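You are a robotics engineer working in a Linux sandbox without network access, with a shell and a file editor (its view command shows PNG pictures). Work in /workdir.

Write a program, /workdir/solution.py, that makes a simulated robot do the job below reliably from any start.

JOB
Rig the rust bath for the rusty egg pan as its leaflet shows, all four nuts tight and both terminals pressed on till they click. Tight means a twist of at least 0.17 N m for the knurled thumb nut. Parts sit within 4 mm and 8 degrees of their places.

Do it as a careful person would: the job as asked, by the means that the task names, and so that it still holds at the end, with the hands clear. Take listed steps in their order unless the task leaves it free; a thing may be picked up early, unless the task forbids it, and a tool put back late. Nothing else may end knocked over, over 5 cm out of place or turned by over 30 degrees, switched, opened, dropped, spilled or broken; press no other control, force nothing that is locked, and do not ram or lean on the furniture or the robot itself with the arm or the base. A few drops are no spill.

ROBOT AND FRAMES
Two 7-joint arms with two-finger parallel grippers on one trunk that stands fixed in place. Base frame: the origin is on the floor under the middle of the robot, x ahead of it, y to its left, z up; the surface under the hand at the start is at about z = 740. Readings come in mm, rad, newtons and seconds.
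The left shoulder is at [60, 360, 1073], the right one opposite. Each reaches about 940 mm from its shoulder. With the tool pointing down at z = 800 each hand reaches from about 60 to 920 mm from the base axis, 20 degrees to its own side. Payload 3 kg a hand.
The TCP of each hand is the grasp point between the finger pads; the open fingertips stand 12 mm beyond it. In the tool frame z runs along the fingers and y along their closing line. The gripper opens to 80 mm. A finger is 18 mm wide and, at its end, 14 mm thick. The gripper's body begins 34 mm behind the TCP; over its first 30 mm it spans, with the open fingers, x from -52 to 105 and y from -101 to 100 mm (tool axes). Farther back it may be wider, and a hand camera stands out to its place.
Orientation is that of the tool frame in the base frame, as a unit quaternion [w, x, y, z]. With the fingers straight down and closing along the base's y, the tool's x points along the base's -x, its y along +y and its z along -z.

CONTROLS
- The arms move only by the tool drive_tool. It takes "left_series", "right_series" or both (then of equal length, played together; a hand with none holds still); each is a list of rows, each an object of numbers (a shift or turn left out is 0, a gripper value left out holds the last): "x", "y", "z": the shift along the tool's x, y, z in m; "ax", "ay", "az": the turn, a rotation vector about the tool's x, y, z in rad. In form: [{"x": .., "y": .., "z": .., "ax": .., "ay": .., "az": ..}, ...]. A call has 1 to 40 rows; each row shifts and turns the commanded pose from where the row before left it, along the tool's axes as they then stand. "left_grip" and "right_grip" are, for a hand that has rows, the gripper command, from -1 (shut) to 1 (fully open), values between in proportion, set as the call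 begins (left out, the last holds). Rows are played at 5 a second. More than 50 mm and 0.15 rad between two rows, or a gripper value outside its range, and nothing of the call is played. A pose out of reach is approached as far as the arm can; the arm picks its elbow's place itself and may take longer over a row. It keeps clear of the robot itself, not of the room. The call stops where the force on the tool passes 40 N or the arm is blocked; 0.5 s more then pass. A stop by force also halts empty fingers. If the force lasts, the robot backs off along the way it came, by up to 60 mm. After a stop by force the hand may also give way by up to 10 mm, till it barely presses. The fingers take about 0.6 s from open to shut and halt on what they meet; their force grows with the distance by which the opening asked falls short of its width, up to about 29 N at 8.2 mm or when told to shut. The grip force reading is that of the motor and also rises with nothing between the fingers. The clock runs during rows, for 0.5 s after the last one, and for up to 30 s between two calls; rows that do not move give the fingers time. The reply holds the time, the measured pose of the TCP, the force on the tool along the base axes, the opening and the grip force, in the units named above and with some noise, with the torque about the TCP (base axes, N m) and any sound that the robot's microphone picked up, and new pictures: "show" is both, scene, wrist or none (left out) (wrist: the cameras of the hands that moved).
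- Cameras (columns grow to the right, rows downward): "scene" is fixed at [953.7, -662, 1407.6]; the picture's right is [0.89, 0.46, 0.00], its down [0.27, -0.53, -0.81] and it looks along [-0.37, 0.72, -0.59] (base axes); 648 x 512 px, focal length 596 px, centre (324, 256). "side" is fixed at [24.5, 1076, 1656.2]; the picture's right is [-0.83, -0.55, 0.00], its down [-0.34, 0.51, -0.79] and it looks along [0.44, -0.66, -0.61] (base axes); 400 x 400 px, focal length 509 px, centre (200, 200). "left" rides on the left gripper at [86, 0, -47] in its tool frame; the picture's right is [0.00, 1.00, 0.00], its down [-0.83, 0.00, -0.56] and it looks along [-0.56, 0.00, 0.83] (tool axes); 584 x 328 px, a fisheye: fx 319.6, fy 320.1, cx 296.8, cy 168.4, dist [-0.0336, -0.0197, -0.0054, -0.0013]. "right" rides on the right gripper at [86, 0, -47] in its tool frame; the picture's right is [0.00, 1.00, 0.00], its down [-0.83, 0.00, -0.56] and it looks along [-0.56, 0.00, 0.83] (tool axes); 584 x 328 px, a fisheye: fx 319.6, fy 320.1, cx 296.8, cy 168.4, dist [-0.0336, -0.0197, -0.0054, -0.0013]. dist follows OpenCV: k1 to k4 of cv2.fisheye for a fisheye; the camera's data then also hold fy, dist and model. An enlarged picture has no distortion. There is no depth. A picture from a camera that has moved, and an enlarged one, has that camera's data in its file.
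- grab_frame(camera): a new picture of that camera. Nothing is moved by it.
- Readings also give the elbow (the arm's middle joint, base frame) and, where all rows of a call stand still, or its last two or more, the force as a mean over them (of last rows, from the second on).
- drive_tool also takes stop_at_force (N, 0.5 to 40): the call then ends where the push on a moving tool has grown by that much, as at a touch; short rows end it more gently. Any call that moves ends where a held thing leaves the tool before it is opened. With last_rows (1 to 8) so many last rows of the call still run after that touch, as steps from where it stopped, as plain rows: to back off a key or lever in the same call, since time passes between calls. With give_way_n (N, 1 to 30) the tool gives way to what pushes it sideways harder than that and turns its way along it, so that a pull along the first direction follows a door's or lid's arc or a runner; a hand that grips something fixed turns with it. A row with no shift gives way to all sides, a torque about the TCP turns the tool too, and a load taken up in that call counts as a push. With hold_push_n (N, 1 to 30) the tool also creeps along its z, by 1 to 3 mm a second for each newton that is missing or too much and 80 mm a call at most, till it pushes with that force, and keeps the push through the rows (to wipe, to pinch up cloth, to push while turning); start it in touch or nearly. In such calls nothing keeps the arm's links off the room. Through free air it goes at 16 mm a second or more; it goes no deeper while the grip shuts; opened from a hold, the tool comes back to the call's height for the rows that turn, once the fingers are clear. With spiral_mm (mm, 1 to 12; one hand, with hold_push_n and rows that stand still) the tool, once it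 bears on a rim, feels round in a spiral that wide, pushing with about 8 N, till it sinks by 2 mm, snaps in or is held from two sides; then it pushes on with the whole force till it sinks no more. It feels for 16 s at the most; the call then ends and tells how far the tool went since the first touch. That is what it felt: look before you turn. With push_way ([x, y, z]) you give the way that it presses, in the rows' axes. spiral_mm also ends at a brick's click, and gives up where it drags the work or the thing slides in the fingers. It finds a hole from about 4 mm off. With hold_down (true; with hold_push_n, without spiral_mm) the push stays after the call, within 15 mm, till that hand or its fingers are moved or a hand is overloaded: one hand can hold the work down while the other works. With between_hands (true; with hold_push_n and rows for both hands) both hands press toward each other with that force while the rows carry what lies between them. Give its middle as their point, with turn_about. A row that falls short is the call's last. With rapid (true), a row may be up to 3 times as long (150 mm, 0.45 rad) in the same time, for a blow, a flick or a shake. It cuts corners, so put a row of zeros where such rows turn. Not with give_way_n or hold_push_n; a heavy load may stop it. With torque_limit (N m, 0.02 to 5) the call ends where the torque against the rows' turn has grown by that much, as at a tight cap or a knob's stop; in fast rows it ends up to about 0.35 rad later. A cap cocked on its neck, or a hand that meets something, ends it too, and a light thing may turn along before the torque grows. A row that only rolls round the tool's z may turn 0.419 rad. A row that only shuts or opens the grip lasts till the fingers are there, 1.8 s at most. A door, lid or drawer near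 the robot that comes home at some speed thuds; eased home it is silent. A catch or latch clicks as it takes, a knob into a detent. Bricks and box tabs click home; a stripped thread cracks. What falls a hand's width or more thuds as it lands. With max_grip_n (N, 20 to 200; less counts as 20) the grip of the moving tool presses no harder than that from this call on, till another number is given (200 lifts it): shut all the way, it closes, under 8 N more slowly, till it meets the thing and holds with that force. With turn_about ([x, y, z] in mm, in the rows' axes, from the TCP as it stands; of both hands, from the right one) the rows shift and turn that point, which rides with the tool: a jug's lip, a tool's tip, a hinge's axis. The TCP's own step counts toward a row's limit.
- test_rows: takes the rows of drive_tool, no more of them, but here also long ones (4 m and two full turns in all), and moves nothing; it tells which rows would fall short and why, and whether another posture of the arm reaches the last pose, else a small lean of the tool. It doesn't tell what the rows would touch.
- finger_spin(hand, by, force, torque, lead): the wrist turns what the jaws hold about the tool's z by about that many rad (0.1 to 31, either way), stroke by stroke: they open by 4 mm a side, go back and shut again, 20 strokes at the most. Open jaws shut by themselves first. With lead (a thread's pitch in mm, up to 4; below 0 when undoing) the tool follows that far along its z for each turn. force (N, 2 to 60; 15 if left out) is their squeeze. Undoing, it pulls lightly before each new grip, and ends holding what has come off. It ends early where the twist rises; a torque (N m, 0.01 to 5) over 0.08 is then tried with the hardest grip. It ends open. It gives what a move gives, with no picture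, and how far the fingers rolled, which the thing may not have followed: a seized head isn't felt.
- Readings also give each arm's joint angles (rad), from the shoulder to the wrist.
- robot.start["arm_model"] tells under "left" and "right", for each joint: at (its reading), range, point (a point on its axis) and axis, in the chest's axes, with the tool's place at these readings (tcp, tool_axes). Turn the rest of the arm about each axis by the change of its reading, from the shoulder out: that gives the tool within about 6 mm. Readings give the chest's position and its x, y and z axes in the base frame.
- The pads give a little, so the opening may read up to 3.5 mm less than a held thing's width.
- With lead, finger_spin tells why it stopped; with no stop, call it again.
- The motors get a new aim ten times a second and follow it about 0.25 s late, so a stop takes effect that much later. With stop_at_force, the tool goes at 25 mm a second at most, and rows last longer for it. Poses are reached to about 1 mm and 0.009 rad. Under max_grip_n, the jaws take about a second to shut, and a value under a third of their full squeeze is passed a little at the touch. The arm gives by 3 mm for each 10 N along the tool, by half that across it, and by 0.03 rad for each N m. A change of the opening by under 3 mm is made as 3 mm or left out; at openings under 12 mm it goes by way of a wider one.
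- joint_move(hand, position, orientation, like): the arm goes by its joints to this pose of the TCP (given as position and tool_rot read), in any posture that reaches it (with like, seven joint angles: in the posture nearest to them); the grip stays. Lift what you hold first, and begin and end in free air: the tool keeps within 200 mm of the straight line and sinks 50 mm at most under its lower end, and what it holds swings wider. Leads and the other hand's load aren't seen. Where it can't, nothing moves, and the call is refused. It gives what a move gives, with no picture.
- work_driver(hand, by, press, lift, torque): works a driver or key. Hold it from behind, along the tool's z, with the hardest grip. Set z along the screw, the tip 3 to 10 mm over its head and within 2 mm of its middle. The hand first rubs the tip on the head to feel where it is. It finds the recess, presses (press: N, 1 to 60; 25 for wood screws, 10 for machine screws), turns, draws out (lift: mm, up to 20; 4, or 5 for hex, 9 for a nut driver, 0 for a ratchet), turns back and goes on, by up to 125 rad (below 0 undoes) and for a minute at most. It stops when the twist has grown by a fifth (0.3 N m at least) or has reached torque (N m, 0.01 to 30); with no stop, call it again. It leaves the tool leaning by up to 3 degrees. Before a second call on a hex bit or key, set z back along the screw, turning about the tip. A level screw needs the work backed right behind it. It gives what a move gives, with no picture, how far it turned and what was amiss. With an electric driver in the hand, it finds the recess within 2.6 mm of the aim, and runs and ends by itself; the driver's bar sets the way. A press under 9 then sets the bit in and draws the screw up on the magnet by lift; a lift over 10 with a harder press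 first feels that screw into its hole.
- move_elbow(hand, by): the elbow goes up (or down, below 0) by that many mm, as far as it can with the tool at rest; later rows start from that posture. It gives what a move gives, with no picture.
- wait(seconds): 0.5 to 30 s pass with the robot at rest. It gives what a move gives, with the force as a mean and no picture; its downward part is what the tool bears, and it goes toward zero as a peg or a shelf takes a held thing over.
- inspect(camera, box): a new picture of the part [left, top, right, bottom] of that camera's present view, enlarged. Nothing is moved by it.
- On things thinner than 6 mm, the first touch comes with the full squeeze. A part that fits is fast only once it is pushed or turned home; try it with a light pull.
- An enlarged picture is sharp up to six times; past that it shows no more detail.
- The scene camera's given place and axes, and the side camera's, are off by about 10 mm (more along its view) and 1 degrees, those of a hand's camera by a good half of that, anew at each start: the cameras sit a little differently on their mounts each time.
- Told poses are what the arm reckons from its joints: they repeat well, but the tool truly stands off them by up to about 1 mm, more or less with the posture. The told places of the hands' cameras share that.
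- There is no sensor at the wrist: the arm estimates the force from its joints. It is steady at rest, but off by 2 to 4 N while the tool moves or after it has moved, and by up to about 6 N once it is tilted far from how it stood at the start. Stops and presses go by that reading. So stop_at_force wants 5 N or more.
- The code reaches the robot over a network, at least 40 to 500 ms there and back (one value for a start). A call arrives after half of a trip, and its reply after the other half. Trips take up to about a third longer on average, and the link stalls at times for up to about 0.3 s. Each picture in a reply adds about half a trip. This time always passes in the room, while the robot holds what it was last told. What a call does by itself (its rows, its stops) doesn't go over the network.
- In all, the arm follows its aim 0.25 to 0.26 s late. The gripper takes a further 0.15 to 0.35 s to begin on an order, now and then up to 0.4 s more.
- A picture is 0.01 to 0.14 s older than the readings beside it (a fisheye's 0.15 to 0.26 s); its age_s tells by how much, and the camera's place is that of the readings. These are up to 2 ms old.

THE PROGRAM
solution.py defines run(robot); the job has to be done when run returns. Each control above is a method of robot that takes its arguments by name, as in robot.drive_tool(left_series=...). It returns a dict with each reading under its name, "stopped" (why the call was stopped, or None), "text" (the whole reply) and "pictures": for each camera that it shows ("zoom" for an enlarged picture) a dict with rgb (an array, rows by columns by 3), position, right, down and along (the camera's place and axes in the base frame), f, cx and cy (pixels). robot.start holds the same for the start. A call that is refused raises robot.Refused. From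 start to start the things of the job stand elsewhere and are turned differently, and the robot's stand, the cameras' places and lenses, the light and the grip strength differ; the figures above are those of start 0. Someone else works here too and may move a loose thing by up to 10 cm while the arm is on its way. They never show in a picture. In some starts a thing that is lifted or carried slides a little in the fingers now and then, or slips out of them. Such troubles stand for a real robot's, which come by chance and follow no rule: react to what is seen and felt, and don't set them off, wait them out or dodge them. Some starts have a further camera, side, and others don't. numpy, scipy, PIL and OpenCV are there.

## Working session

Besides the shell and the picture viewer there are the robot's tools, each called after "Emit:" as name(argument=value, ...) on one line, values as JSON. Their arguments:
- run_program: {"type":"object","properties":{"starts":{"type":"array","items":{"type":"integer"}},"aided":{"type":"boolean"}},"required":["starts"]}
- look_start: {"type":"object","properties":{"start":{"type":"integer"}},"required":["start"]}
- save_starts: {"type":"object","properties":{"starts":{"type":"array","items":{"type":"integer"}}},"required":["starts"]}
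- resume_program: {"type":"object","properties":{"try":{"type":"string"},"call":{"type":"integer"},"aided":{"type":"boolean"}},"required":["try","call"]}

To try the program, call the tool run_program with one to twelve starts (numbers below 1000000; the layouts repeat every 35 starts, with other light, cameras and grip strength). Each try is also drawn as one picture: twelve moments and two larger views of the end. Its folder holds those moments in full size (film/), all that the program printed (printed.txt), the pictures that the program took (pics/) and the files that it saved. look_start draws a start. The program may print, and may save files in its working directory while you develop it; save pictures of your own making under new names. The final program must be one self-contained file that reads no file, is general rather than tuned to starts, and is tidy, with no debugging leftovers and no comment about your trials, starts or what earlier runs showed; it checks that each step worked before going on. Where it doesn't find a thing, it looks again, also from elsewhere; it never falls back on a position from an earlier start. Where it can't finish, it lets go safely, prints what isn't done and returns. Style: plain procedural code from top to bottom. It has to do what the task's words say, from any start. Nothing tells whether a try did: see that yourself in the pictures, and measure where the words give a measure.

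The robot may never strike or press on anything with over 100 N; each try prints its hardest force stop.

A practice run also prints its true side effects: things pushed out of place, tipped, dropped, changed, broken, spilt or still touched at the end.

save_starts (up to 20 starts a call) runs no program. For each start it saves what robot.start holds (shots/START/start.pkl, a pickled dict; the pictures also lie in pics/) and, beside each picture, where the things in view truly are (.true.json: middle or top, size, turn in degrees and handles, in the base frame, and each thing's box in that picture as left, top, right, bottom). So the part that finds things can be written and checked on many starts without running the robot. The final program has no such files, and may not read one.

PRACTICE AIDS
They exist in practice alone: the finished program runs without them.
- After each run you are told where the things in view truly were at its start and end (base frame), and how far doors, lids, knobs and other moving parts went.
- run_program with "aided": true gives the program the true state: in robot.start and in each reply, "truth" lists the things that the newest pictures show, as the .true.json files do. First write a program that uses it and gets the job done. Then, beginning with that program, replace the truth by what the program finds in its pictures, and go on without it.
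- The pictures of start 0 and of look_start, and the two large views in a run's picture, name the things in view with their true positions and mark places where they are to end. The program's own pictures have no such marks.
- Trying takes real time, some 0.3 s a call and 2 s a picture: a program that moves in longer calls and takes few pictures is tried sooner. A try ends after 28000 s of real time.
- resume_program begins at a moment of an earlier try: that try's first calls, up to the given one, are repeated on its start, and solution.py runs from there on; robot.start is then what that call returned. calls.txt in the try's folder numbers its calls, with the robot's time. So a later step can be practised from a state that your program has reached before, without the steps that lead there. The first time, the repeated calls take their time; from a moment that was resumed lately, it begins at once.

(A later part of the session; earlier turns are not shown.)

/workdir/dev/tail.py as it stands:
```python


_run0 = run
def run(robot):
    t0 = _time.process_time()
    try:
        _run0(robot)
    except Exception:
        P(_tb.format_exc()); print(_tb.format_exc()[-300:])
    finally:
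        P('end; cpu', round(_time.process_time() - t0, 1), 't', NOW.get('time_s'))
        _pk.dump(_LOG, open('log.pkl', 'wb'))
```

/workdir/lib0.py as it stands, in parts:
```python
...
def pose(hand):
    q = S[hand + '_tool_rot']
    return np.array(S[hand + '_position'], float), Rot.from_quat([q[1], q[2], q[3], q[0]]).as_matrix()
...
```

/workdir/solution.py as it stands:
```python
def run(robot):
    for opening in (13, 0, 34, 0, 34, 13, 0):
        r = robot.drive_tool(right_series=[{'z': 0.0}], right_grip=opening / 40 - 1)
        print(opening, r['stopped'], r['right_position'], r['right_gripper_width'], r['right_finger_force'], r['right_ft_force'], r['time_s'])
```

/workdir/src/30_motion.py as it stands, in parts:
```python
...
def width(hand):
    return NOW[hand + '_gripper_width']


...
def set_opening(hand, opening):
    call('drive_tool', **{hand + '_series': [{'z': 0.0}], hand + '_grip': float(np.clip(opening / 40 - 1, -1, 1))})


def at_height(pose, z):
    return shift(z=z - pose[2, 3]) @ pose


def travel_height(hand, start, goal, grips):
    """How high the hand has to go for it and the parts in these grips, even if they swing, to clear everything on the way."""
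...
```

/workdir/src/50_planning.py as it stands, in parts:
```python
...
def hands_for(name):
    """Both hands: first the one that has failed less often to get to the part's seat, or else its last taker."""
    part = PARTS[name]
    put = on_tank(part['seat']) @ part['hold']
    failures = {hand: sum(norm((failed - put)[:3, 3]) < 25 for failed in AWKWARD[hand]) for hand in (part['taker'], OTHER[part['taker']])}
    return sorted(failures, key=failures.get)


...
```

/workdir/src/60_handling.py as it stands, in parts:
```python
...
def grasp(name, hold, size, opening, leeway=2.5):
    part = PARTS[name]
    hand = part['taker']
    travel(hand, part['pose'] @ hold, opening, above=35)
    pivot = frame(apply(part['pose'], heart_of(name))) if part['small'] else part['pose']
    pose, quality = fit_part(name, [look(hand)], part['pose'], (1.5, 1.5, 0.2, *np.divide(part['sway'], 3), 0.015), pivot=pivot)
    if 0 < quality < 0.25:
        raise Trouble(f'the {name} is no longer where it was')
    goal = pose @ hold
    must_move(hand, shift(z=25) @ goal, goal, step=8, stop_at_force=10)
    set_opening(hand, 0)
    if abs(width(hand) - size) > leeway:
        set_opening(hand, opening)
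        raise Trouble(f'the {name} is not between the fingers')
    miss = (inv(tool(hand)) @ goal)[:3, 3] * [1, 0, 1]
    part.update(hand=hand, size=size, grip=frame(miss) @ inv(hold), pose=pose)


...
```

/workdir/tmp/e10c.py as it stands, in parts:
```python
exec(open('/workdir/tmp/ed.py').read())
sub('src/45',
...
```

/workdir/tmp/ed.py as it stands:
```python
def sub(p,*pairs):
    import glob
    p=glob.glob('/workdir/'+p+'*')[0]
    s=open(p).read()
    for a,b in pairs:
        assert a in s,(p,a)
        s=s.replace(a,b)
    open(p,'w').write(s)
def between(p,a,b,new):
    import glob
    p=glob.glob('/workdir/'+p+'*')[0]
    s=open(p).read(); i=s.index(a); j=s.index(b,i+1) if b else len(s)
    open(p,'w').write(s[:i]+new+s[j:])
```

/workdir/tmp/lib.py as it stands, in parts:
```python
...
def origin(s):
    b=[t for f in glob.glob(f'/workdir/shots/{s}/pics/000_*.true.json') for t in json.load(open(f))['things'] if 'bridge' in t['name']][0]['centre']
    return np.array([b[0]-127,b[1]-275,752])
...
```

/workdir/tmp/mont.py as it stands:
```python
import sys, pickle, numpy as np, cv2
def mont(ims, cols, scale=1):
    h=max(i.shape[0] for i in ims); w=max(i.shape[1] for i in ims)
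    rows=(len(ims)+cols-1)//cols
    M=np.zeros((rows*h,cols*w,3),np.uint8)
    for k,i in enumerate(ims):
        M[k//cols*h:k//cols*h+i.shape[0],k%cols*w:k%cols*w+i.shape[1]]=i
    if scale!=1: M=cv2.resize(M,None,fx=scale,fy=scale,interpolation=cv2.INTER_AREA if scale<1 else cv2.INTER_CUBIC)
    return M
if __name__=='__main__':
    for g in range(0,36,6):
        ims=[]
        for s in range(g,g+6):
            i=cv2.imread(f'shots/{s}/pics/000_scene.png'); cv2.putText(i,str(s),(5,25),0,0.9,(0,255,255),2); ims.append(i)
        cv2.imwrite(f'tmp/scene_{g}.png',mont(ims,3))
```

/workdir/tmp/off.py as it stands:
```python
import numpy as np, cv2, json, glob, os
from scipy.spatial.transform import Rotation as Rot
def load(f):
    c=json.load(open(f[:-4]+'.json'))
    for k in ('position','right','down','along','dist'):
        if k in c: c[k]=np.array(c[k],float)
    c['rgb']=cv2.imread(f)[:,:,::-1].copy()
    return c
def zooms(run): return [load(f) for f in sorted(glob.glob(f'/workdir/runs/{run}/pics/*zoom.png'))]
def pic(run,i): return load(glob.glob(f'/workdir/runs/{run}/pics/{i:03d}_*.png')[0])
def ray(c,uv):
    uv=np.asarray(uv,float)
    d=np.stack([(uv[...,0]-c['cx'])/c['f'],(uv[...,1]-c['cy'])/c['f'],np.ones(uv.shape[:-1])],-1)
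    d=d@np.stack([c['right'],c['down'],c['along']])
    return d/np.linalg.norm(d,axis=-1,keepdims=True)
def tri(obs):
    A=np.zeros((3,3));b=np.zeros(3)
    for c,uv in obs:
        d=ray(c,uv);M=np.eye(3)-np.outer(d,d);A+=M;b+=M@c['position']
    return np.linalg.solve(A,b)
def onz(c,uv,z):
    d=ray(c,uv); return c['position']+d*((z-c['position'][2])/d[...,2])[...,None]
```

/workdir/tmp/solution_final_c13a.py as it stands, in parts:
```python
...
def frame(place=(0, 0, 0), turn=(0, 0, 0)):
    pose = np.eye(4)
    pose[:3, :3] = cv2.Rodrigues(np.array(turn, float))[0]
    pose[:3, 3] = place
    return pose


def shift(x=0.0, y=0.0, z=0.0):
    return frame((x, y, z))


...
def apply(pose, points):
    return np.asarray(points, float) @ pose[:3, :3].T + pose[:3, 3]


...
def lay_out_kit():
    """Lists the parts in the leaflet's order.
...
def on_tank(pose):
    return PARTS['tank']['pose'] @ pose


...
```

```bash
cd /workdir && cat > /tmp/e2.py <<'EOF'
exec(open('/workdir/tmp/ed.py').read())
sub('src/60', ("""    set_opening(hand, 0)
    if abs(width(hand) - size) > leeway:""", """    if size > 12:
        set_opening(hand, size - 1)     # a soft first touch
    set_opening(hand, 0)
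    if abs(width(hand) - size) > leeway:"""))
EOF
python3 /tmp/e2.py && ./build.py final && cat tmp/lib.py | head -40; ls shots | head -50 | tr '\n' ' '; ls shots/0 shots/0/pics; python3 -c "
import json;print(json.load(open('/workdir/shots/0/pics/000_scene.true.json'))[:2] if isinstance(json.load(open('/workdir/shots/0/pics/000_scene.true.json')),list) else str(json.load(open('/workdir/shots/0/pics/000_scene.true.json')))[:900])"
```

```text
# offline: load all src modules + drawing helpers
import sys,glob,os,json,pickle,time
sys.path.insert(0,'/workdir/tmp')
for _f in sorted(glob.glob('/workdir/src/*.py')): exec(compile(open(_f).read(),_f,'exec'))
from mont import mont
from off import load,zooms,pic
np.set_printoptions(suppress=True,linewidth=200,precision=2)
def draw(view,shape,pose,img=None,sc=1,col=(0,255,0)):
    img=cv2.resize(view['rgb'][:,:,::-1].copy(),None,fx=sc,fy=sc,interpolation=cv2.INTER_CUBIC) if img is None else img
    for u,v in project(view,apply(pose,visible_edges(view,shape,pose)[:,0])):
        cv2.circle(img,(int(round(((u+.5)*sc-.5)*8)),int(round(((v+.5)*sc-.5)*8))),7,col,-1,cv2.LINE_AA,3)
    return img
def out(ims,cols,sc=1,name='a'): cv2.imwrite(f'/workdir/tmp/{name}.png',mont(ims,cols,sc))
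def origin(s):
    b=[t for f in glob.glob(f'/workdir/shots/{s}/pics/000_*.true.json') for t in json.load(open(f))['things'] if 'bridge' in t['name']][0]['centre']
    return np.array([b[0]-127,b[1]-275,752])
def rundir(run): return sorted(glob.glob('/workdir/runs/'+('*' if run=='last' else run+'*')))[-1]
def shots(run):
    """call number -> (picture dict, readings)"""
    d=rundir(run); L=pickle.load(open(d+'/log.pkl','rb')); fs=sorted(glob.glob(d+'/pics/*_zoom.png'),key=lambda f:int(os.path.basename(f).split('_')[0]))
    R={};now={};k=0; fs=[f for f in fs if not os.path.basename(f).startswith('000_')]
    fs=fs[max(0,len(fs)-sum(c=='inspect' for _,c,_,_ in L)):]
    for n,c,a,r in L:
        now={**now,**r}
        if c=='inspect' and k<len(fs): R[n]=(fs[k],r['pictures']['zoom'],a['camera'],now); k+=1
    return R
def state(run,name):
    st=pickle.load(open(rundir(run)+f'/state_{name}.pkl','rb'))
    for k in ('BASE','MOUNT','AIM','NOW'): globals()[k].update(st[k])
    return st
def getview(S,n):
    f,p,h,now=S[n]; NOW.update(now)
    return make_view(dict(p,rgb=cv2.imread(f)[:,:,::-1].copy()),h)
def show(v,txt='',img=None):
    i=(v['rgb'][::-1,::-1,::-1] if img is None else img[::-1,::-1]).copy(); cv2.putText(i,str(txt),(5,20),0,0.6,(0,255,255),2); return i
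def plane(view,o,a,b,ra,rb,res,step=5,lab=10):
    s=np.arange(ra[0],ra[1],res)+res/2;t=np.arange(rb[1],rb[0],-res)-res/2
    P=np.array(o,float)+s[None,:,None]*np.array(a)+t[:,None,None]*np.array(b)
    uv=project(view,P).astype(np.float32)
    img=cv2.remap(view['rgb'][:,:,::-1].copy(),uv[...,0],uv[...,1],cv2.INTER_CUBIC)
0 1 10 11 12 13 14 15 16 17 18 19 2 20 21 22 23 24 25 26 27 28 29 3 30 31 32 33 34 35 36 4 5 6 7 8 9 shots/0:
pics
start.pkl

shots/0/pics:
000_left.json
000_left.png
000_left.true.json
000_right.json
000_right.png
000_right.true.json
000_scene.json
000_scene.png
000_scene.true.json
000_side.json
000_side.png
000_side.true.json
{'time_s': 0.0, 'things': [{'name': 'plastic screen', 'centre': [708.0, 105.0, 814.0], 'size': [220.0, 3.0, 124.0], 'yaw': -90.0, 'tilt': 1, 'foot_top_z': [752.0, 876.0], 'box': [368, 199, 420, 330]}, {'name': 'plastic screen', 'centre': [763.0, 105.0, 814.0], 'size': [220.0, 3.0, 124.0], 'yaw': -90.0, 'tilt': 1, 'foot_top_z': [752.0, 876.0], 'box': [400, 207, 451, 341]}, {'name': 'steel anode', 'centre': [595.0, -80.0, 825.0], 'size': [14.0, 14.0, 147.0], 'yaw': -90.0, 'tilt': 0, 'foot_top_z': [752.0, 898.0], 'box': [273, 261, 288, 327]}, {'name': 'steel anode', 'centre': [595.0, -135.0, 825.0], 'size': [14.0, 14.0, 147.0], 'yaw': -90.0, 'tilt': 0, 'foot_top_z': [752.0, 898.0], 'box': [252, 283, 269, 350]}, {'name': 'steel anode', 'centre': [595.0, -190.0, 825.0], 'size': [14.0, 14.0, 147.0], 'yaw': -90.0, 'tilt': 0, 'foot_top_z': [752.0, 898.0], 'box': [230, 306, 250, 375]}, {'name': '
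```

```bash
cd /workdir && cat > /tmp/r1.py <<'EOF'
exec(open('/workdir/tmp/lib.py').read())
import types
LINK['robot']=types.SimpleNamespace(start=pickle.load(open('/workdir/shots/0/start.pkl','rb')),Refused=KeyError)
def reach(hand,pose):
    rolls=np.linspace(-np.pi,np.pi,72)
    w=pose@np.array([frame((0,0,-207),(0,0,r))@shift(-88) for r in rolls])
    way=w[:,:3,3]-apply(inv(BASE[hand]),(60,SIDE[hand]*360,1073))
    return norm(way,axis=1).min()
orgs={}
for s in range(35): orgs.setdefault(tuple(origin(s)[:2].round()),[]).append(s)
for o,ss in sorted(orgs.items()):
    PARTS.clear(); lay_out_kit()
    for h in OTHER: BASE[h]=frame((*o,752))
    line=[]
    for name,part in PARTS.items():
        if part['done'] or part['small']: continue
        pick,put=part['stand']@part['hold'],on_tank(part['seat'])@part['hold']
        r={}
        for hand in hands_for(name):
            old=put[2,3]+part['entry']+35
            top=max(travel_height(hand,pick,put,{name:inv(part['hold'])}),old)
            r[hand]=(max(reach(hand,p) for p in (pick,put,at_height(put,old))),max(reach(hand,p) for p in (pick,put,at_height(put,top),at_height(pick,top))),top-old)
        a,b=r.values()
        if a[1]>700: line.append(f'{name}: {a[0]:.0f}->{a[1]:.0f} (+{a[2]:.0f}) other {b[1]:.0f}')
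        part['pose']=on_tank(part['seat'])
    print([int(v) for v in o],ss,'; '.join(line))
EOF
python3 /tmp/r1.py
```

```text
[360, 55] [19] 
[460, 5] [24] 
[460, 55] [4, 14, 18, 20, 26, 27, 31] 
[460, 105] [9, 25, 28] 
[460, 155] [1, 6, 7, 15] anode 1: 693->704 (+37) other 540
[510, 5] [8, 13] 
[510, 105] [2, 16, 21, 23, 32] 
[510, 155] [3, 5, 12, 22] anode 1: 723->733 (+37) other 575
[510, 205] [33] anode 1: 761->771 (+37) other 547; anode 2: 698->709 (+39) other 579
[560, 55] [10, 11, 17, 29, 34] 
[560, 105] [0] anode 1: 721->730 (+37) other 641
[560, 205] [30] anode 1: 792->801 (+37) other 586; anode 2: 724->734 (+39) other 616
```

```bash
cd /workdir && ./build.py final && awk 'length>140' solution.py; python3 -c "import ast;ast.parse(open('solution.py').read())" && cp solution.py tmp/solution_final_c13b.py && wc -l solution.py
```

```text
1848 solution.py
```

Emit:
run_program(starts=[312,313,314,315,316,317,318,319,320,321,322,345])

```text
start 312: the program ran to its end; ended at 1589 s after 632 calls; force stops 0; side effects: none; picture: runs/049_start312/film.png
truly, at the start (base frame, mm): plastic screen middle [658.0, 105.0, 814.0], turned -90.0 degrees; plastic screen middle [713.0, 105.0, 814.0], turned -90.0 degrees; steel anode middle [545.0, -80.0, 825.0], turned -90.0 degrees; steel anode middle [545.0, -135.0, 825.0], turned -90.0 degrees; steel anode middle [545.0, -190.0, 825.0], turned -90.0 degrees; steel anode middle [545.0, -245.0, 825.0], turned -90.0 degrees; rusty egg pan middle [650.0, -120.0, 840.0], turned -90.0 degrees; wooden bridge middle [637.0, 380.0, 772.0], turned -90.0 degrees; short copper link middle [430.0, 380.0, 767.0], turned -90.0 degrees; short copper link middle [478.0, 380.0, 767.0], turned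 -90.0 degrees; long copper link middle [526.0, 380.0, 767.0], turned -90.0 degrees; copper terminal link middle [574.0, 380.0, 775.0], turned -90.0 degrees; stem thermometer middle [511.0, -279.0, 764.0], turned -151.0 degrees; knurled thumb nut middle [424.0, -142.0, 760.0], turned 28.0 degrees; knurled thumb nut middle [570.0, -293.0, 760.0], turned 150.0 degrees; knurled thumb nut middle [583.0, -159.0, 760.0], turned -34.0 degrees
truly, at the end (base frame, mm): plastic screen middle [477.0, 104.0, 828.0], turned -90.0 degrees; plastic screen middle [543.0, 106.0, 828.0], turned -90.0 degrees; steel anode middle [568.0, 195.0, 839.0], turned -95.0 degrees; steel anode middle [452.0, 195.0, 839.0], turned -94.0 degrees; steel anode middle [568.0, 15.0, 839.0], turned -94.0 degrees; steel anode middle [452.0, 15.0, 839.0], turned -94.0 degrees; rusty egg pan middle [510.0, 105.0, 854.0], turned -90.0 degrees; wooden bridge middle [511.0, 105.0, 878.0], turned -90.0 degrees; short copper link middle [511.0, 195.0, 899.0], turned -1.0 degrees; short copper link middle [509.0, 16.0, 899.0], turned 0.0 degrees; long copper link middle [568.0, 106.0, 902.0], turned -90.0 degrees; copper terminal link middle [452.0, 106.0, 910.0], turned -91.0 degrees; stem thermometer middle [512.0, 45.0, 856.0], turned -166.0 degrees; knurled thumb nut middle [568.0, 15.0, 912.0], turned 26.0 degrees; knurled thumb nut middle [452.0, 195.0, 912.0], turned 99.0 degrees; knurled thumb nut middle [452.0, 15.0, 912.0], turned -18.0 degrees
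The rust bath is rigged.

start 313: the program ran to its end; ended at 2170 s after 815 calls; force stops 0; side effects: none; picture: runs/049_start313/film.png
truly, at the start (base frame, mm): plastic screen middle [658.0, 205.0, 814.0], turned -90.0 degrees; plastic screen middle [713.0, 205.0, 814.0], turned -90.0 degrees; steel anode middle [545.0, 20.0, 825.0], turned -90.0 degrees; steel anode middle [545.0, -35.0, 825.0], turned -90.0 degrees; steel anode middle [545.0, -90.0, 825.0], turned -90.0 degrees; steel anode middle [545.0, -145.0, 825.0], turned -90.0 degrees; rusty egg pan middle [650.0, -20.0, 840.0], turned -90.0 degrees; wooden bridge middle [637.0, 480.0, 772.0], turned -90.0 degrees; short copper link middle [430.0, 480.0, 767.0], turned -90.0 degrees; short copper link middle [478.0, 480.0, 767.0], turned -90.0 degrees; long copper link middle [526.0, 480.0, 767.0], turned -90.0 degrees; copper terminal link middle [574.0, 480.0, 775.0], turned -90.0 degrees; stem thermometer middle [564.0, -187.0, 764.0], turned 117.0 degrees; knurled thumb nut middle [588.0, 44.0, 760.0], turned -178.0 degrees; knurled thumb nut middle [398.0, 193.0, 760.0], turned -105.0 degrees; knurled thumb nut middle [706.0, -72.0, 760.0], turned -167.0 degrees
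truly, at the end (base frame, mm): plastic screen middle [477.0, 205.0, 828.0], turned -90.0 degrees; plastic screen middle [542.0, 205.0, 828.0], turned -90.0 degrees; steel anode middle [568.0, 295.0, 839.0], turned -95.0 degrees; steel anode middle [452.0, 295.0, 839.0], turned -95.0 degrees; steel anode middle [568.0, 115.0, 839.0], turned -95.0 degrees; steel anode middle [452.0, 115.0, 839.0], turned -95.0 degrees; rusty egg pan middle [511.0, 205.0, 854.0], turned -90.0 degrees; wooden bridge middle [510.0, 205.0, 878.0], turned -90.0 degrees; short copper link middle [511.0, 296.0, 899.0], turned 0.0 degrees; short copper link middle [511.0, 115.0, 899.0], turned 0.0 degrees; long copper link middle [568.0, 205.0, 902.0], turned -90.0 degrees; copper terminal link middle [453.0, 206.0, 910.0], turned -90.0 degrees; stem thermometer middle [510.0, 146.0, 856.0], turned 145.0 degrees; knurled thumb nut middle [452.0, 295.0, 912.0], turned -151.0 degrees; knurled thumb nut middle [568.0, 295.0, 912.0], turned 150.0 degrees; knurled thumb nut middle [568.0, 115.0, 912.0], turned 81.0 degrees
Trying again: the nut 2 is not between the fingers.
Trying again: the right arm does not get to where it is wanted.
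Trying again: the right arm does not get to where it is wanted.
The rust bath is rigged.

start 314: the program ran to its end; ended at 1762 s after 653 calls; force stops 0; side effects: none; picture: runs/049_start314/film.png
truly, at the start (base frame, mm): plastic screen middle [708.0, 55.0, 814.0], turned -90.0 degrees; plastic screen middle [763.0, 55.0, 814.0], turned -90.0 degrees; steel anode middle [595.0, -130.0, 825.0], turned -90.0 degrees; steel anode middle [595.0, -185.0, 825.0], turned -90.0 degrees; steel anode middle [595.0, -240.0, 825.0], turned -90.0 degrees; steel anode middle [595.0, -295.0, 825.0], turned -90.0 degrees; rusty egg pan middle [700.0, -170.0, 840.0], turned -90.0 degrees; wooden bridge middle [687.0, 330.0, 772.0], turned -90.0 degrees; short copper link middle [480.0, 330.0, 767.0], turned -90.0 degrees; short copper link middle [528.0, 330.0, 767.0], turned -90.0 degrees; long copper link middle [576.0, 330.0, 767.0], turned -90.0 degrees; copper terminal link middle [624.0, 330.0, 775.0], turned -90.0 degrees; stem thermometer middle [745.0, -265.0, 764.0], turned -136.0 degrees; knurled thumb nut middle [635.0, -131.0, 760.0], turned 76.0 degrees; knurled thumb nut middle [784.0, -133.0, 760.0], turned 5.0 degrees; knurled thumb nut middle [556.0, -280.0, 760.0], turned -113.0 degrees
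truly, at the end (base frame, mm): plastic screen middle [528.0, 54.0, 828.0], turned -90.0 degrees; plastic screen middle [592.0, 54.0, 828.0], turned -90.0 degrees; steel anode middle [618.0, 145.0, 839.0], turned -95.0 degrees; steel anode middle [502.0, 145.0, 839.0], turned -95.0 degrees; steel anode middle [618.0, -35.0, 839.0], turned -95.0 degrees; steel anode middle [502.0, -35.0, 839.0], turned -94.0 degrees; rusty egg pan middle [561.0, 55.0, 854.0], turned -90.0 degrees; wooden bridge middle [561.0, 55.0, 878.0], turned -90.0 degrees; short copper link middle [561.0, 144.0, 899.0], turned 0.0 degrees; short copper link middle [560.0, -35.0, 899.0], turned 0.0 degrees; long copper link middle [618.0, 55.0, 902.0], turned -89.0 degrees; copper terminal link middle [503.0, 55.0, 910.0], turned -90.0 degrees; stem thermometer middle [561.0, -4.0, 856.0], turned 6.0 degrees; knurled thumb nut middle [618.0, 145.0, 912.0], turned -38.0 degrees; knurled thumb nut middle [502.0, -35.0, 912.0], turned 52.0 degrees; knurled thumb nut middle [502.0, 145.0, 912.0], turned -62.0 degrees
The rust bath is rigged.

start 315: the program ran to its end; ended at 1774 s after 732 calls; force stops 0; side effects: none; picture: runs/049_start315/film.png
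truly, at the start (base frame, mm): plastic screen middle [708.0, 105.0, 814.0], turned -90.0 degrees; plastic screen middle [763.0, 105.0, 814.0], turned -90.0 degrees; steel anode middle [595.0, -80.0, 825.0], turned -90.0 degrees; steel anode middle [595.0, -135.0, 825.0], turned -90.0 degrees; steel anode middle [595.0, -190.0, 825.0], turned -90.0 degrees; steel anode middle [595.0, -245.0, 825.0], turned -90.0 degrees; rusty egg pan middle [700.0, -120.0, 840.0], turned -90.0 degrees; wooden bridge middle [687.0, 380.0, 772.0], turned -90.0 degrees; short copper link middle [480.0, 380.0, 767.0], turned -90.0 degrees; short copper link middle [528.0, 380.0, 767.0], turned -90.0 degrees; long copper link middle [576.0, 380.0, 767.0], turned -90.0 degrees; copper terminal link middle [624.0, 380.0, 775.0], turned -90.0 degrees; stem thermometer middle [740.0, -43.0, 764.0], turned 96.0 degrees; knurled thumb nut middle [506.0, -169.0, 760.0], turned 155.0 degrees; knurled thumb nut middle [679.0, 64.0, 760.0], turned 8.0 degrees; knurled thumb nut middle [768.0, -119.0, 760.0], turned 79.0 degrees
truly, at the end (base frame, mm): plastic screen middle [528.0, 104.0, 828.0], turned -90.0 degrees; plastic screen middle [592.0, 104.0, 828.0], turned -90.0 degrees; steel anode middle [618.0, 195.0, 839.0], turned -95.0 degrees; steel anode middle [502.0, 195.0, 839.0], turned -95.0 degrees; steel anode middle [618.0, 15.0, 839.0], turned -95.0 degrees; steel anode middle [502.0, 15.0, 839.0], turned -94.0 degrees; rusty egg pan middle [561.0, 105.0, 854.0], turned -90.0 degrees; wooden bridge middle [561.0, 105.0, 878.0], turned -90.0 degrees; short copper link middle [560.0, 195.0, 899.0], turned 0.0 degrees; short copper link middle [561.0, 14.0, 899.0], turned 0.0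 degrees; long copper link middle [619.0, 105.0, 902.0], turned -90.0 degrees; copper terminal link middle [502.0, 105.0, 910.0], turned -90.0 degrees; stem thermometer middle [562.0, 47.0, 856.0], turned 14.0 degrees; knurled thumb nut middle [502.0, 15.0, 912.0], turned 121.0 degrees; knurled thumb nut middle [618.0, 15.0, 912.0], turned 164.0 degrees; knurled thumb nut middle [502.0, 195.0, 912.0], turned 100.0 degrees
Trying again: the right arm does not get to where it is wanted.
Trying again: the short link 2 slipped out of the fingers.
Trying again: the nut 1 slipped out of the fingers.
The rust bath is rigged.

start 316: the program ran to its end; ended at 1834 s after 739 calls; force stops 0; side effects: none; picture: runs/049_start316/film.png
truly, at the start (base frame, mm): plastic screen middle [608.0, 155.0, 814.0], turned -90.0 degrees; plastic screen middle [663.0, 155.0, 814.0], turned -90.0 degrees; steel anode middle [495.0, -30.0, 825.0], turned -90.0 degrees; steel anode middle [495.0, -85.0, 825.0], turned -90.0 degrees; steel anode middle [495.0, -140.0, 825.0], turned -90.0 degrees; steel anode middle [495.0, -195.0, 825.0], turned -90.0 degrees; rusty egg pan middle [600.0, -70.0, 840.0], turned -90.0 degrees; wooden bridge middle [587.0, 430.0, 772.0], turned -90.0 degrees; short copper link middle [380.0, 430.0, 767.0], turned -90.0 degrees; short copper link middle [428.0, 430.0, 767.0], turned -90.0 degrees; long copper link middle [476.0, 430.0, 767.0], turned -90.0 degrees; copper terminal link middle [524.0, 430.0, 775.0], turned -90.0 degrees; stem thermometer middle [507.0, -241.0, 764.0], turned -105.0 degrees; knurled thumb nut middle [666.0, -24.0, 760.0], turned 169.0 degrees; knurled thumb nut middle [557.0, -50.0, 760.0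], turned 157.0 degrees; knurled thumb nut middle [446.0, -95.0, 760.0], turned 76.0 degrees
truly, at the end (base frame, mm): plastic screen middle [428.0, 154.0, 828.0], turned -90.0 degrees; plastic screen middle [492.0, 154.0, 828.0], turned -90.0 degrees; steel anode middle [518.0, 245.0, 839.0], turned -95.0 degrees; steel anode middle [402.0, 245.0, 839.0], turned -95.0 degrees; steel anode middle [518.0, 65.0, 839.0], turned -95.0 degrees; steel anode middle [402.0, 65.0, 839.0], turned -93.0 degrees; rusty egg pan middle [460.0, 155.0, 854.0], turned -90.0 degrees; wooden bridge middle [460.0, 154.0, 878.0], turned -90.0 degrees; short copper link middle [461.0, 245.0, 899.0], turned 0.0 degrees; short copper link middle [461.0, 64.0, 899.0], turned 0.0 degrees; long copper link middle [518.0, 156.0, 902.0], turned -91.0 degrees; copper terminal link middle [403.0, 156.0, 910.0], turned -90.0 degrees; stem thermometer middle [461.0, 96.0, 856.0], turned 163.0 degrees; knurled thumb nut middle [402.0, 65.0, 912.0], turned 55.0 degrees; knurled thumb nut middle [518.0, 245.0, 912.0], turned -120.0 degrees; knurled thumb nut middle [402.0, 245.0, 912.0], turned 97.0 degrees
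Trying again: the right arm does not get to where it is wanted.
The rust bath is rigged.

start 317: the program ran to its end; ended at 1750 s after 632 calls; force stops 0; side effects: none; picture: runs/049_start317/film.png
truly, at the start (base frame, mm): plastic screen middle [658.0, 105.0, 814.0], turned -90.0 degrees; plastic screen middle [713.0, 105.0, 814.0], turned -90.0 degrees; steel anode middle [545.0, -80.0, 825.0], turned -90.0 degrees; steel anode middle [545.0, -135.0, 825.0], turned -90.0 degrees; steel anode middle [545.0, -190.0, 825.0], turned -90.0 degrees; steel anode middle [545.0, -245.0, 825.0], turned -90.0 degrees; rusty egg pan middle [650.0, -120.0, 840.0], turned -90.0 degrees; wooden bridge middle [637.0, 380.0, 772.0], turned -90.0 degrees; short copper link middle [430.0, 380.0, 767.0], turned -90.0 degrees; short copper link middle [478.0, 380.0, 767.0], turned -90.0 degrees; long copper link middle [526.0, 380.0, 767.0], turned -90.0 degrees; copper terminal link middle [574.0, 380.0, 775.0], turned -90.0 degrees; stem thermometer middle [696.0, -120.0, 764.0], turned 23.0 degrees; knurled thumb nut middle [651.0, -284.0, 760.0], turned 114.0 degrees; knurled thumb nut middle [511.0, -113.0, 760.0], turned 2.0 degrees; knurled thumb nut middle [601.0, -130.0, 760.0], turned -31.0 degrees
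truly, at the end (base frame, mm): plastic screen middle [477.0, 104.0, 828.0], turned -90.0 degrees; plastic screen middle [542.0, 105.0, 828.0], turned -90.0 degrees; steel anode middle [568.0, 195.0, 839.0], turned -95.0 degrees; steel anode middle [452.0, 195.0, 839.0], turned -95.0 degrees; steel anode middle [568.0, 15.0, 839.0], turned -95.0 degrees; steel anode middle [452.0, 15.0, 839.0], turned -93.0 degrees; rusty egg pan middle [511.0, 105.0, 854.0], turned -90.0 degrees; wooden bridge middle [511.0, 104.0, 878.0], turned -90.0 degrees; short copper link middle [510.0, 196.0, 899.0], turned -1.0 degrees; short copper link middle [509.0, 15.0, 899.0], turned 0.0 degrees; long copper link middle [568.0, 106.0, 902.0], turned -91.0 degrees; copper terminal link middle [452.0, 106.0, 910.0], turned -91.0 degrees; stem thermometer middle [512.0, 45.0, 856.0], turned 84.0 degrees; knurled thumb nut middle [452.0, 15.0, 912.0], turned -148.0 degrees; knurled thumb nut middle [568.0, 195.0, 912.0], turned -18.0 degrees; knurled thumb nut middle [568.0, 15.0, 912.0], turned 0.0 degrees
Trying again: the right hand was stopped on its way.
The rust bath is rigged.

start 318: the program ran to its end; ended at 1644 s after 636 calls; force stops 0; side effects: none; picture: runs/049_start318/film.png
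truly, at the start (base frame, mm): plastic screen middle [658.0, 155.0, 814.0], turned -90.0 degrees; plastic screen middle [713.0, 155.0, 814.0], turned -90.0 degrees; steel anode middle [545.0, -30.0, 825.0], turned -90.0 degrees; steel anode middle [545.0, -85.0, 825.0], turned -90.0 degrees; steel anode middle [545.0, -140.0, 825.0], turned -90.0 degrees; steel anode middle [545.0, -195.0, 825.0], turned -90.0 degrees; rusty egg pan middle [650.0, -70.0, 840.0], turned -90.0 degrees; wooden bridge middle [637.0, 430.0, 772.0], turned -90.0 degrees; short copper link middle [430.0, 430.0, 767.0], turned -90.0 degrees; short copper link middle [478.0, 430.0, 767.0], turned -90.0 degrees; long copper link middle [526.0, 430.0, 767.0], turned -90.0 degrees; copper terminal link middle [574.0, 430.0, 775.0], turned -90.0 degrees; stem thermometer middle [719.0, -240.0, 764.0], turned 99.0 degrees; knurled thumb nut middle [477.0, -185.0, 760.0], turned 90.0 degrees; knurled thumb nut middle [591.0, -114.0, 760.0], turned -40.0 degrees; knurled thumb nut middle [628.0, -185.0, 760.0], turned 89.0 degrees
truly, at the end (base frame, mm): plastic screen middle [478.0, 154.0, 828.0], turned -90.0 degrees; plastic screen middle [542.0, 156.0, 828.0], turned -90.0 degrees; steel anode middle [568.0, 245.0, 839.0], turned -95.0 degrees; steel anode middle [452.0, 245.0, 839.0], turned -95.0 degrees; steel anode middle [568.0, 65.0, 839.0], turned -95.0 degrees; steel anode middle [452.0, 65.0, 839.0], turned -95.0 degrees; rusty egg pan middle [511.0, 155.0, 854.0], turned -90.0 degrees; wooden bridge middle [510.0, 154.0, 878.0], turned -90.0 degrees; short copper link middle [511.0, 245.0, 899.0], turned 0.0 degrees; short copper link middle [510.0, 65.0, 899.0], turned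 0.0 degrees; long copper link middle [568.0, 156.0, 902.0], turned -90.0 degrees; copper terminal link middle [453.0, 155.0, 910.0], turned -90.0 degrees; stem thermometer middle [511.0, 94.0, 856.0], turned -136.0 degrees; knurled thumb nut middle [452.0, 65.0, 912.0], turned 76.0 degrees; knurled thumb nut middle [568.0, 65.0, 912.0], turned 4.0 degrees; knurled thumb nut middle [568.0, 245.0, 912.0], turned -66.0 degrees
The rust bath is rigged.

start 319: the program ran to its end; ended at 1730 s after 727 calls; force stops 0; side effects: none; picture: runs/049_start319/film.png
truly, at the start (base frame, mm): plastic screen middle [608.0, 55.0, 814.0], turned -90.0 degrees; plastic screen middle [663.0, 55.0, 814.0], turned -90.0 degrees; steel anode middle [495.0, -130.0, 825.0], turned -90.0 degrees; steel anode middle [495.0, -185.0, 825.0], turned -90.0 degrees; steel anode middle [495.0, -240.0, 825.0], turned -90.0 degrees; steel anode middle [495.0, -295.0, 825.0], turned -90.0 degrees; rusty egg pan middle [600.0, -170.0, 840.0], turned -90.0 degrees; wooden bridge middle [587.0, 330.0, 772.0], turned -90.0 degrees; short copper link middle [380.0, 330.0, 767.0], turned -90.0 degrees; short copper link middle [428.0, 330.0, 767.0], turned -90.0 degrees; long copper link middle [476.0, 330.0, 767.0], turned -90.0 degrees; copper terminal link middle [524.0, 330.0, 775.0], turned -90.0 degrees; stem thermometer middle [653.0, -305.0, 764.0], turned -43.0 degrees; knurled thumb nut middle [536.0, -103.0, 760.0], turned -104.0 degrees; knurled thumb nut middle [429.0, -199.0, 760.0], turned -156.0 degrees; knurled thumb nut middle [405.0, -360.0, 760.0], turned 73.0 degrees
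truly, at the end (base frame, mm): plastic screen middle [428.0, 55.0, 828.0], turned -90.0 degrees; plastic screen middle [492.0, 54.0, 828.0], turned -90.0 degrees; steel anode middle [518.0, 145.0, 839.0], turned -95.0 degrees; steel anode middle [402.0, 145.0, 839.0], turned -95.0 degrees; steel anode middle [518.0, -35.0, 839.0], turned -95.0 degrees; steel anode middle [402.0, -35.0, 839.0], turned -93.0 degrees; rusty egg pan middle [461.0, 55.0, 854.0], turned -90.0 degrees; wooden bridge middle [461.0, 54.0, 878.0], turned -90.0 degrees; short copper link middle [461.0, 145.0, 899.0], turned 0.0 degrees; short copper link middle [460.0, -35.0, 899.0], turned 0.0 degrees; long copper link middle [519.0, 56.0, 902.0], turned -90.0 degrees; copper terminal link middle [403.0, 56.0, 910.0], turned -90.0 degrees; stem thermometer middle [461.0, -5.0, 856.0], turned -35.0 degrees; knurled thumb nut middle [518.0, 145.0, 912.0], turned 158.0 degrees; knurled thumb nut middle [402.0, 145.0, 912.0], turned -169.0 degrees; knurled thumb nut middle [402.0, -35.0, 912.0], turned 44.0 degrees
The rust bath is rigged.

start 320: the program ran to its end; ended at 1961 s after 780 calls; force stops 0; side effects: none; picture: runs/049_start320/film.png
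truly, at the start (base frame, mm): plastic screen middle [658.0, 155.0, 814.0], turned -90.0 degrees; plastic screen middle [713.0, 155.0, 814.0], turned -90.0 degrees; steel anode middle [545.0, -30.0, 825.0], turned -90.0 degrees; steel anode middle [545.0, -85.0, 825.0], turned -90.0 degrees; steel anode middle [545.0, -140.0, 825.0], turned -90.0 degrees; steel anode middle [545.0, -195.0, 825.0], turned -90.0 degrees; rusty egg pan middle [650.0, -70.0, 840.0], turned -90.0 degrees; wooden bridge middle [637.0, 430.0, 772.0], turned -90.0 degrees; short copper link middle [430.0, 430.0, 767.0], turned -90.0 degrees; short copper link middle [478.0, 430.0, 767.0], turned -90.0 degrees; long copper link middle [526.0, 430.0, 767.0], turned -90.0 degrees; copper terminal link middle [574.0, 430.0, 775.0], turned -90.0 degrees; stem thermometer middle [721.0, -98.0, 764.0], turned 41.0 degrees; knurled thumb nut middle [443.0, -278.0, 752.0], turned 0.0 degrees; knurled thumb nut middle [543.0, -235.0, 760.0], turned -51.0 degrees; knurled thumb nut middle [406.0, -126.0, 760.0], turned -29.0 degrees
truly, at the end (base frame, mm): plastic screen middle [478.0, 156.0, 828.0], turned -90.0 degrees; plastic screen middle [542.0, 155.0, 828.0], turned -90.0 degrees; steel anode middle [568.0, 245.0, 839.0], turned -95.0 degrees; steel anode middle [452.0, 245.0, 839.0], turned -95.0 degrees; steel anode middle [568.0, 65.0, 839.0], turned -95.0 degrees; steel anode middle [452.0, 65.0, 839.0], turned -95.0 degrees; rusty egg pan middle [510.0, 155.0, 854.0], turned -90.0 degrees; wooden bridge middle [511.0, 155.0, 878.0], turned -90.0 degrees; short copper link middle [510.0, 244.0, 899.0], turned 0.0 degrees; short copper link middle [510.0, 65.0, 899.0], turned 0.0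 degrees; long copper link middle [569.0, 156.0, 902.0], turned -90.0 degrees; copper terminal link middle [453.0, 156.0, 910.0], turned -90.0 degrees; stem thermometer middle [512.0, 96.0, 856.0], turned -155.0 degrees; knurled thumb nut middle [568.0, 65.0, 912.0], turned -162.0 degrees; knurled thumb nut middle [452.0, 65.0, 912.0], turned -85.0 degrees; knurled thumb nut middle [568.0, 245.0, 912.0], turned -68.0 degrees
Trying again: the bridge slipped out of the fingers.
Trying again: the short link 1 slipped out of the fingers.
Trying again: the nut 3 slipped out of the fingers.
Trying again: the black cap is no longer where it was.
The rust bath is rigged.

start 321: the program ran to its end; ended at 1973 s after 735 calls; force stops 0; side effects: none; picture: runs/049_start321/film.png
truly, at the start (base frame, mm): plastic screen middle [608.0, 155.0, 814.0], turned -90.0 degrees; plastic screen middle [663.0, 155.0, 814.0], turned -90.0 degrees; steel anode middle [495.0, -30.0, 825.0], turned -90.0 degrees; steel anode middle [495.0, -85.0, 825.0], turned -90.0 degrees; steel anode middle [495.0, -140.0, 825.0], turned -90.0 degrees; steel anode middle [495.0, -195.0, 825.0], turned -90.0 degrees; rusty egg pan middle [600.0, -70.0, 840.0], turned -90.0 degrees; wooden bridge middle [587.0, 430.0, 772.0], turned -90.0 degrees; short copper link middle [380.0, 430.0, 767.0], turned -90.0 degrees; short copper link middle [428.0, 430.0, 767.0], turned -90.0 degrees; long copper link middle [476.0, 430.0, 767.0], turned -90.0 degrees; copper terminal link middle [524.0, 430.0, 775.0], turned -90.0 degrees; stem thermometer middle [541.0, -278.0, 780.0], turned 22.0 degrees; knurled thumb nut middle [543.0, -183.0, 760.0], turned 180.0 degrees;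 knurled thumb nut middle [358.0, -58.0, 760.0], turned 50.0 degrees; knurled thumb nut middle [445.0, -258.0, 760.0], turned -51.0 degrees
truly, at the end (base frame, mm): plastic screen middle [428.0, 154.0, 828.0], turned -90.0 degrees; plastic screen middle [493.0, 155.0, 828.0], turned -90.0 degrees; steel anode middle [518.0, 245.0, 839.0], turned -95.0 degrees; steel anode middle [402.0, 245.0, 839.0], turned -95.0 degrees; steel anode middle [518.0, 65.0, 839.0], turned -95.0 degrees; steel anode middle [402.0, 65.0, 839.0], turned -91.0 degrees; rusty egg pan middle [461.0, 155.0, 854.0], turned -90.0 degrees; wooden bridge middle [461.0, 155.0, 878.0], turned -90.0 degrees; short copper link middle [461.0, 245.0, 899.0], turned -1.0 degrees; short copper link middle [461.0, 65.0, 899.0], turned 0.0 degrees; long copper link middle [519.0, 156.0, 902.0], turned -90.0 degrees; copper terminal link middle [402.0, 155.0, 910.0], turned -90.0 degrees; stem thermometer middle [461.0, 96.0, 856.0], turned -14.0 degrees; knurled thumb nut middle [518.0, 65.0, 912.0], turned -144.0 degrees; knurled thumb nut middle [402.0, 65.0, 912.0], turned 32.0 degrees; knurled thumb nut middle [518.0, 245.0, 912.0], turned -39.0 degrees
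The rust bath is rigged.

start 322: the program ran to its end; ended at 1552 s after 625 calls; force stops 0; side effects: none; picture: runs/049_start322/film.png
truly, at the start (base frame, mm): plastic screen middle [608.0, 155.0, 814.0], turned -90.0 degrees; plastic screen middle [663.0, 155.0, 814.0], turned -90.0 degrees; steel anode middle [495.0, -30.0, 825.0], turned -90.0 degrees; steel anode middle [495.0, -85.0, 825.0], turned -90.0 degrees; steel anode middle [495.0, -140.0, 825.0], turned -90.0 degrees; steel anode middle [495.0, -195.0, 825.0], turned -90.0 degrees; rusty egg pan middle [600.0, -70.0, 840.0], turned -90.0 degrees; wooden bridge middle [587.0, 430.0, 772.0], turned -90.0 degrees; short copper link middle [380.0, 430.0, 767.0], turned -90.0 degrees; short copper link middle [428.0, 430.0, 767.0], turned -90.0 degrees; long copper link middle [476.0, 430.0, 767.0], turned -90.0 degrees; copper terminal link middle [524.0, 430.0, 775.0], turned -90.0 degrees; stem thermometer middle [388.0, -252.0, 764.0], turned -153.0 degrees; knurled thumb nut middle [334.0, 207.0, 751.0], turned -148.0 degrees; knurled thumb nut middle [675.0, -7.0, 760.0], turned 6.0 degrees; knurled thumb nut middle [552.0, -138.0, 760.0], turned -81.0 degrees
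truly, at the end (base frame, mm): plastic screen middle [428.0, 156.0, 828.0], turned -90.0 degrees; plastic screen middle [493.0, 155.0, 828.0], turned -90.0 degrees; steel anode middle [518.0, 245.0, 839.0], turned -95.0 degrees; steel anode middle [402.0, 245.0, 839.0], turned -95.0 degrees; steel anode middle [518.0, 65.0, 839.0], turned -95.0 degrees; steel anode middle [402.0, 65.0, 839.0], turned -93.0 degrees; rusty egg pan middle [461.0, 155.0, 854.0], turned -90.0 degrees; wooden bridge middle [461.0, 154.0, 878.0], turned -90.0 degrees; short copper link middle [460.0, 245.0, 899.0], turned -1.0 degrees; short copper link middle [460.0, 64.0, 899.0], turned 1.0 degrees; long copper link middle [518.0, 156.0, 902.0], turned -91.0 degrees; copper terminal link middle [403.0, 156.0, 910.0], turned -90.0 degrees; stem thermometer middle [461.0, 94.0, 856.0], turned -125.0 degrees; knurled thumb nut middle [402.0, 65.0, 912.0], turned -103.0 degrees; knurled thumb nut middle [518.0, 245.0, 912.0], turned 43.0 degrees; knurled thumb nut middle [402.0, 245.0, 912.0], turned -28.0 degrees
Trying again: the anode 1 slipped out of the fingers.
The rust bath is rigged.

start 345: the program ran to its end; ended at 1779 s after 774 calls; force stops 0; side effects: none; picture: runs/049_start345/film.png
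truly, at the start (base frame, mm): plastic screen middle [708.0, 205.0, 814.0], turned -90.0 degrees; plastic screen middle [763.0, 205.0, 814.0], turned -90.0 degrees; steel anode middle [595.0, 20.0, 825.0], turned -90.0 degrees; steel anode middle [595.0, -35.0, 825.0], turned -90.0 degrees; steel anode middle [595.0, -90.0, 825.0], turned -90.0 degrees; steel anode middle [595.0, -145.0, 825.0], turned -90.0 degrees; rusty egg pan middle [700.0, -20.0, 840.0], turned -90.0 degrees; wooden bridge middle [687.0, 480.0, 772.0], turned -90.0 degrees; short copper link middle [480.0, 480.0, 767.0], turned -90.0 degrees; short copper link middle [528.0, 480.0, 767.0], turned -90.0 degrees; long copper link middle [576.0, 480.0, 767.0], turned -90.0 degrees; copper terminal link middle [624.0, 480.0, 775.0], turned -90.0 degrees; stem thermometer middle [743.0, -86.0, 764.0], turned 35.0 degrees; knurled thumb nut middle [510.0, 50.0, 760.0], turned 74.0 degrees; knurled thumb nut middle [740.0, -17.0, 760.0], turned 86.0 degrees; knurled thumb nut middle [659.0, -81.0, 760.0], turned 159.0 degrees
truly, at the end (base frame, mm): plastic screen middle [528.0, 206.0, 828.0], turned -90.0 degrees; plastic screen middle [592.0, 206.0, 828.0], turned -90.0 degrees; steel anode middle [618.0, 295.0, 839.0], turned -95.0 degrees; steel anode middle [502.0, 295.0, 839.0], turned -95.0 degrees; steel anode middle [618.0, 115.0, 839.0], turned -95.0 degrees; steel anode middle [503.0, 115.0, 839.0], turned -92.0 degrees; rusty egg pan middle [560.0, 205.0, 854.0], turned -90.0 degrees; wooden bridge middle [561.0, 204.0, 878.0], turned -90.0 degrees; short copper link middle [560.0, 295.0, 899.0], turned 1.0 degrees; short copper link middle [560.0, 116.0, 899.0], turned 0.0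 degrees; long copper link middle [619.0, 206.0, 902.0], turned -90.0 degrees; copper terminal link middle [503.0, 205.0, 910.0], turned -89.0 degrees; stem thermometer middle [562.0, 144.0, 856.0], turned 175.0 degrees; knurled thumb nut middle [618.0, 115.0, 912.0], turned -9.0 degrees; knurled thumb nut middle [502.0, 295.0, 912.0], turned 107.0 degrees; knurled thumb nut middle [503.0, 115.0, 912.0], turned -178.0 degrees
The rust bath is rigged.
```

```bash
cd /workdir && cmp solution.py tmp/solution_final_c13b.py && echo same; cat tmp/fin.py; python3 tmp/fin.py 049; ls runs/049_start315 runs/049_start315/film | head -40
```

```text
same
# fin.py BATCH : last picture of each run
import sys,glob,os,cv2,numpy as np
sys.path.insert(0,'/workdir/tmp'); from mont import mont
ims=[]
for d in sorted(glob.glob(f'/workdir/runs/{sys.argv[1]}_*')):
    fs=sorted(glob.glob(d+'/pics/*_zoom.png'),key=lambda f:int(os.path.basename(f).split('_')[0]))
    i=cv2.imread(fs[-int(sys.argv[2]) if len(sys.argv)>2 else -2])[::-1,::-1]; h=i.shape[0]; i=i[h//6:-h//6,h//6:-h//6].copy()
    cv2.putText(i,d.split('_')[-1],(5,20),0,0.6,(0,255,255),2); ims.append(i)
cv2.imwrite('/workdir/tmp/a.png',mont(ims,4,0.85))
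runs/049_start315:
calls.txt
film
film.png
pics
printed.txt
solution.py

runs/049_start315/film:
00_0s.png
01_47s.png
02_98s.png
03_143s.png
04_201s.png
05_316s.png
06_473s.png
07_727s.png
08_932s.png
09_1161s.png
10_1503s.png
11_1774s.png
```

View /workdir/tmp/a.png

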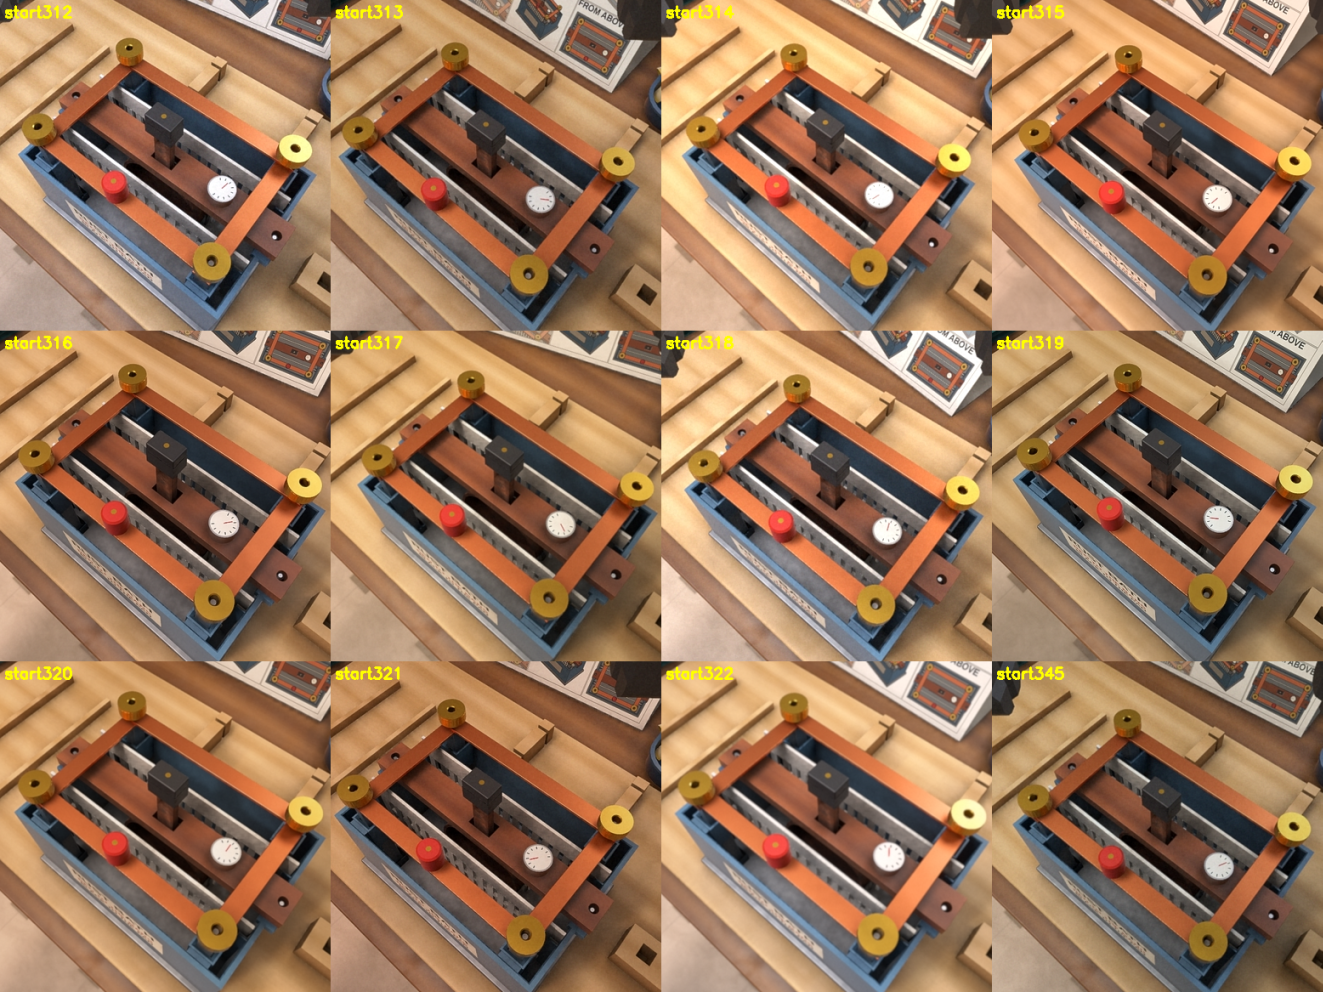

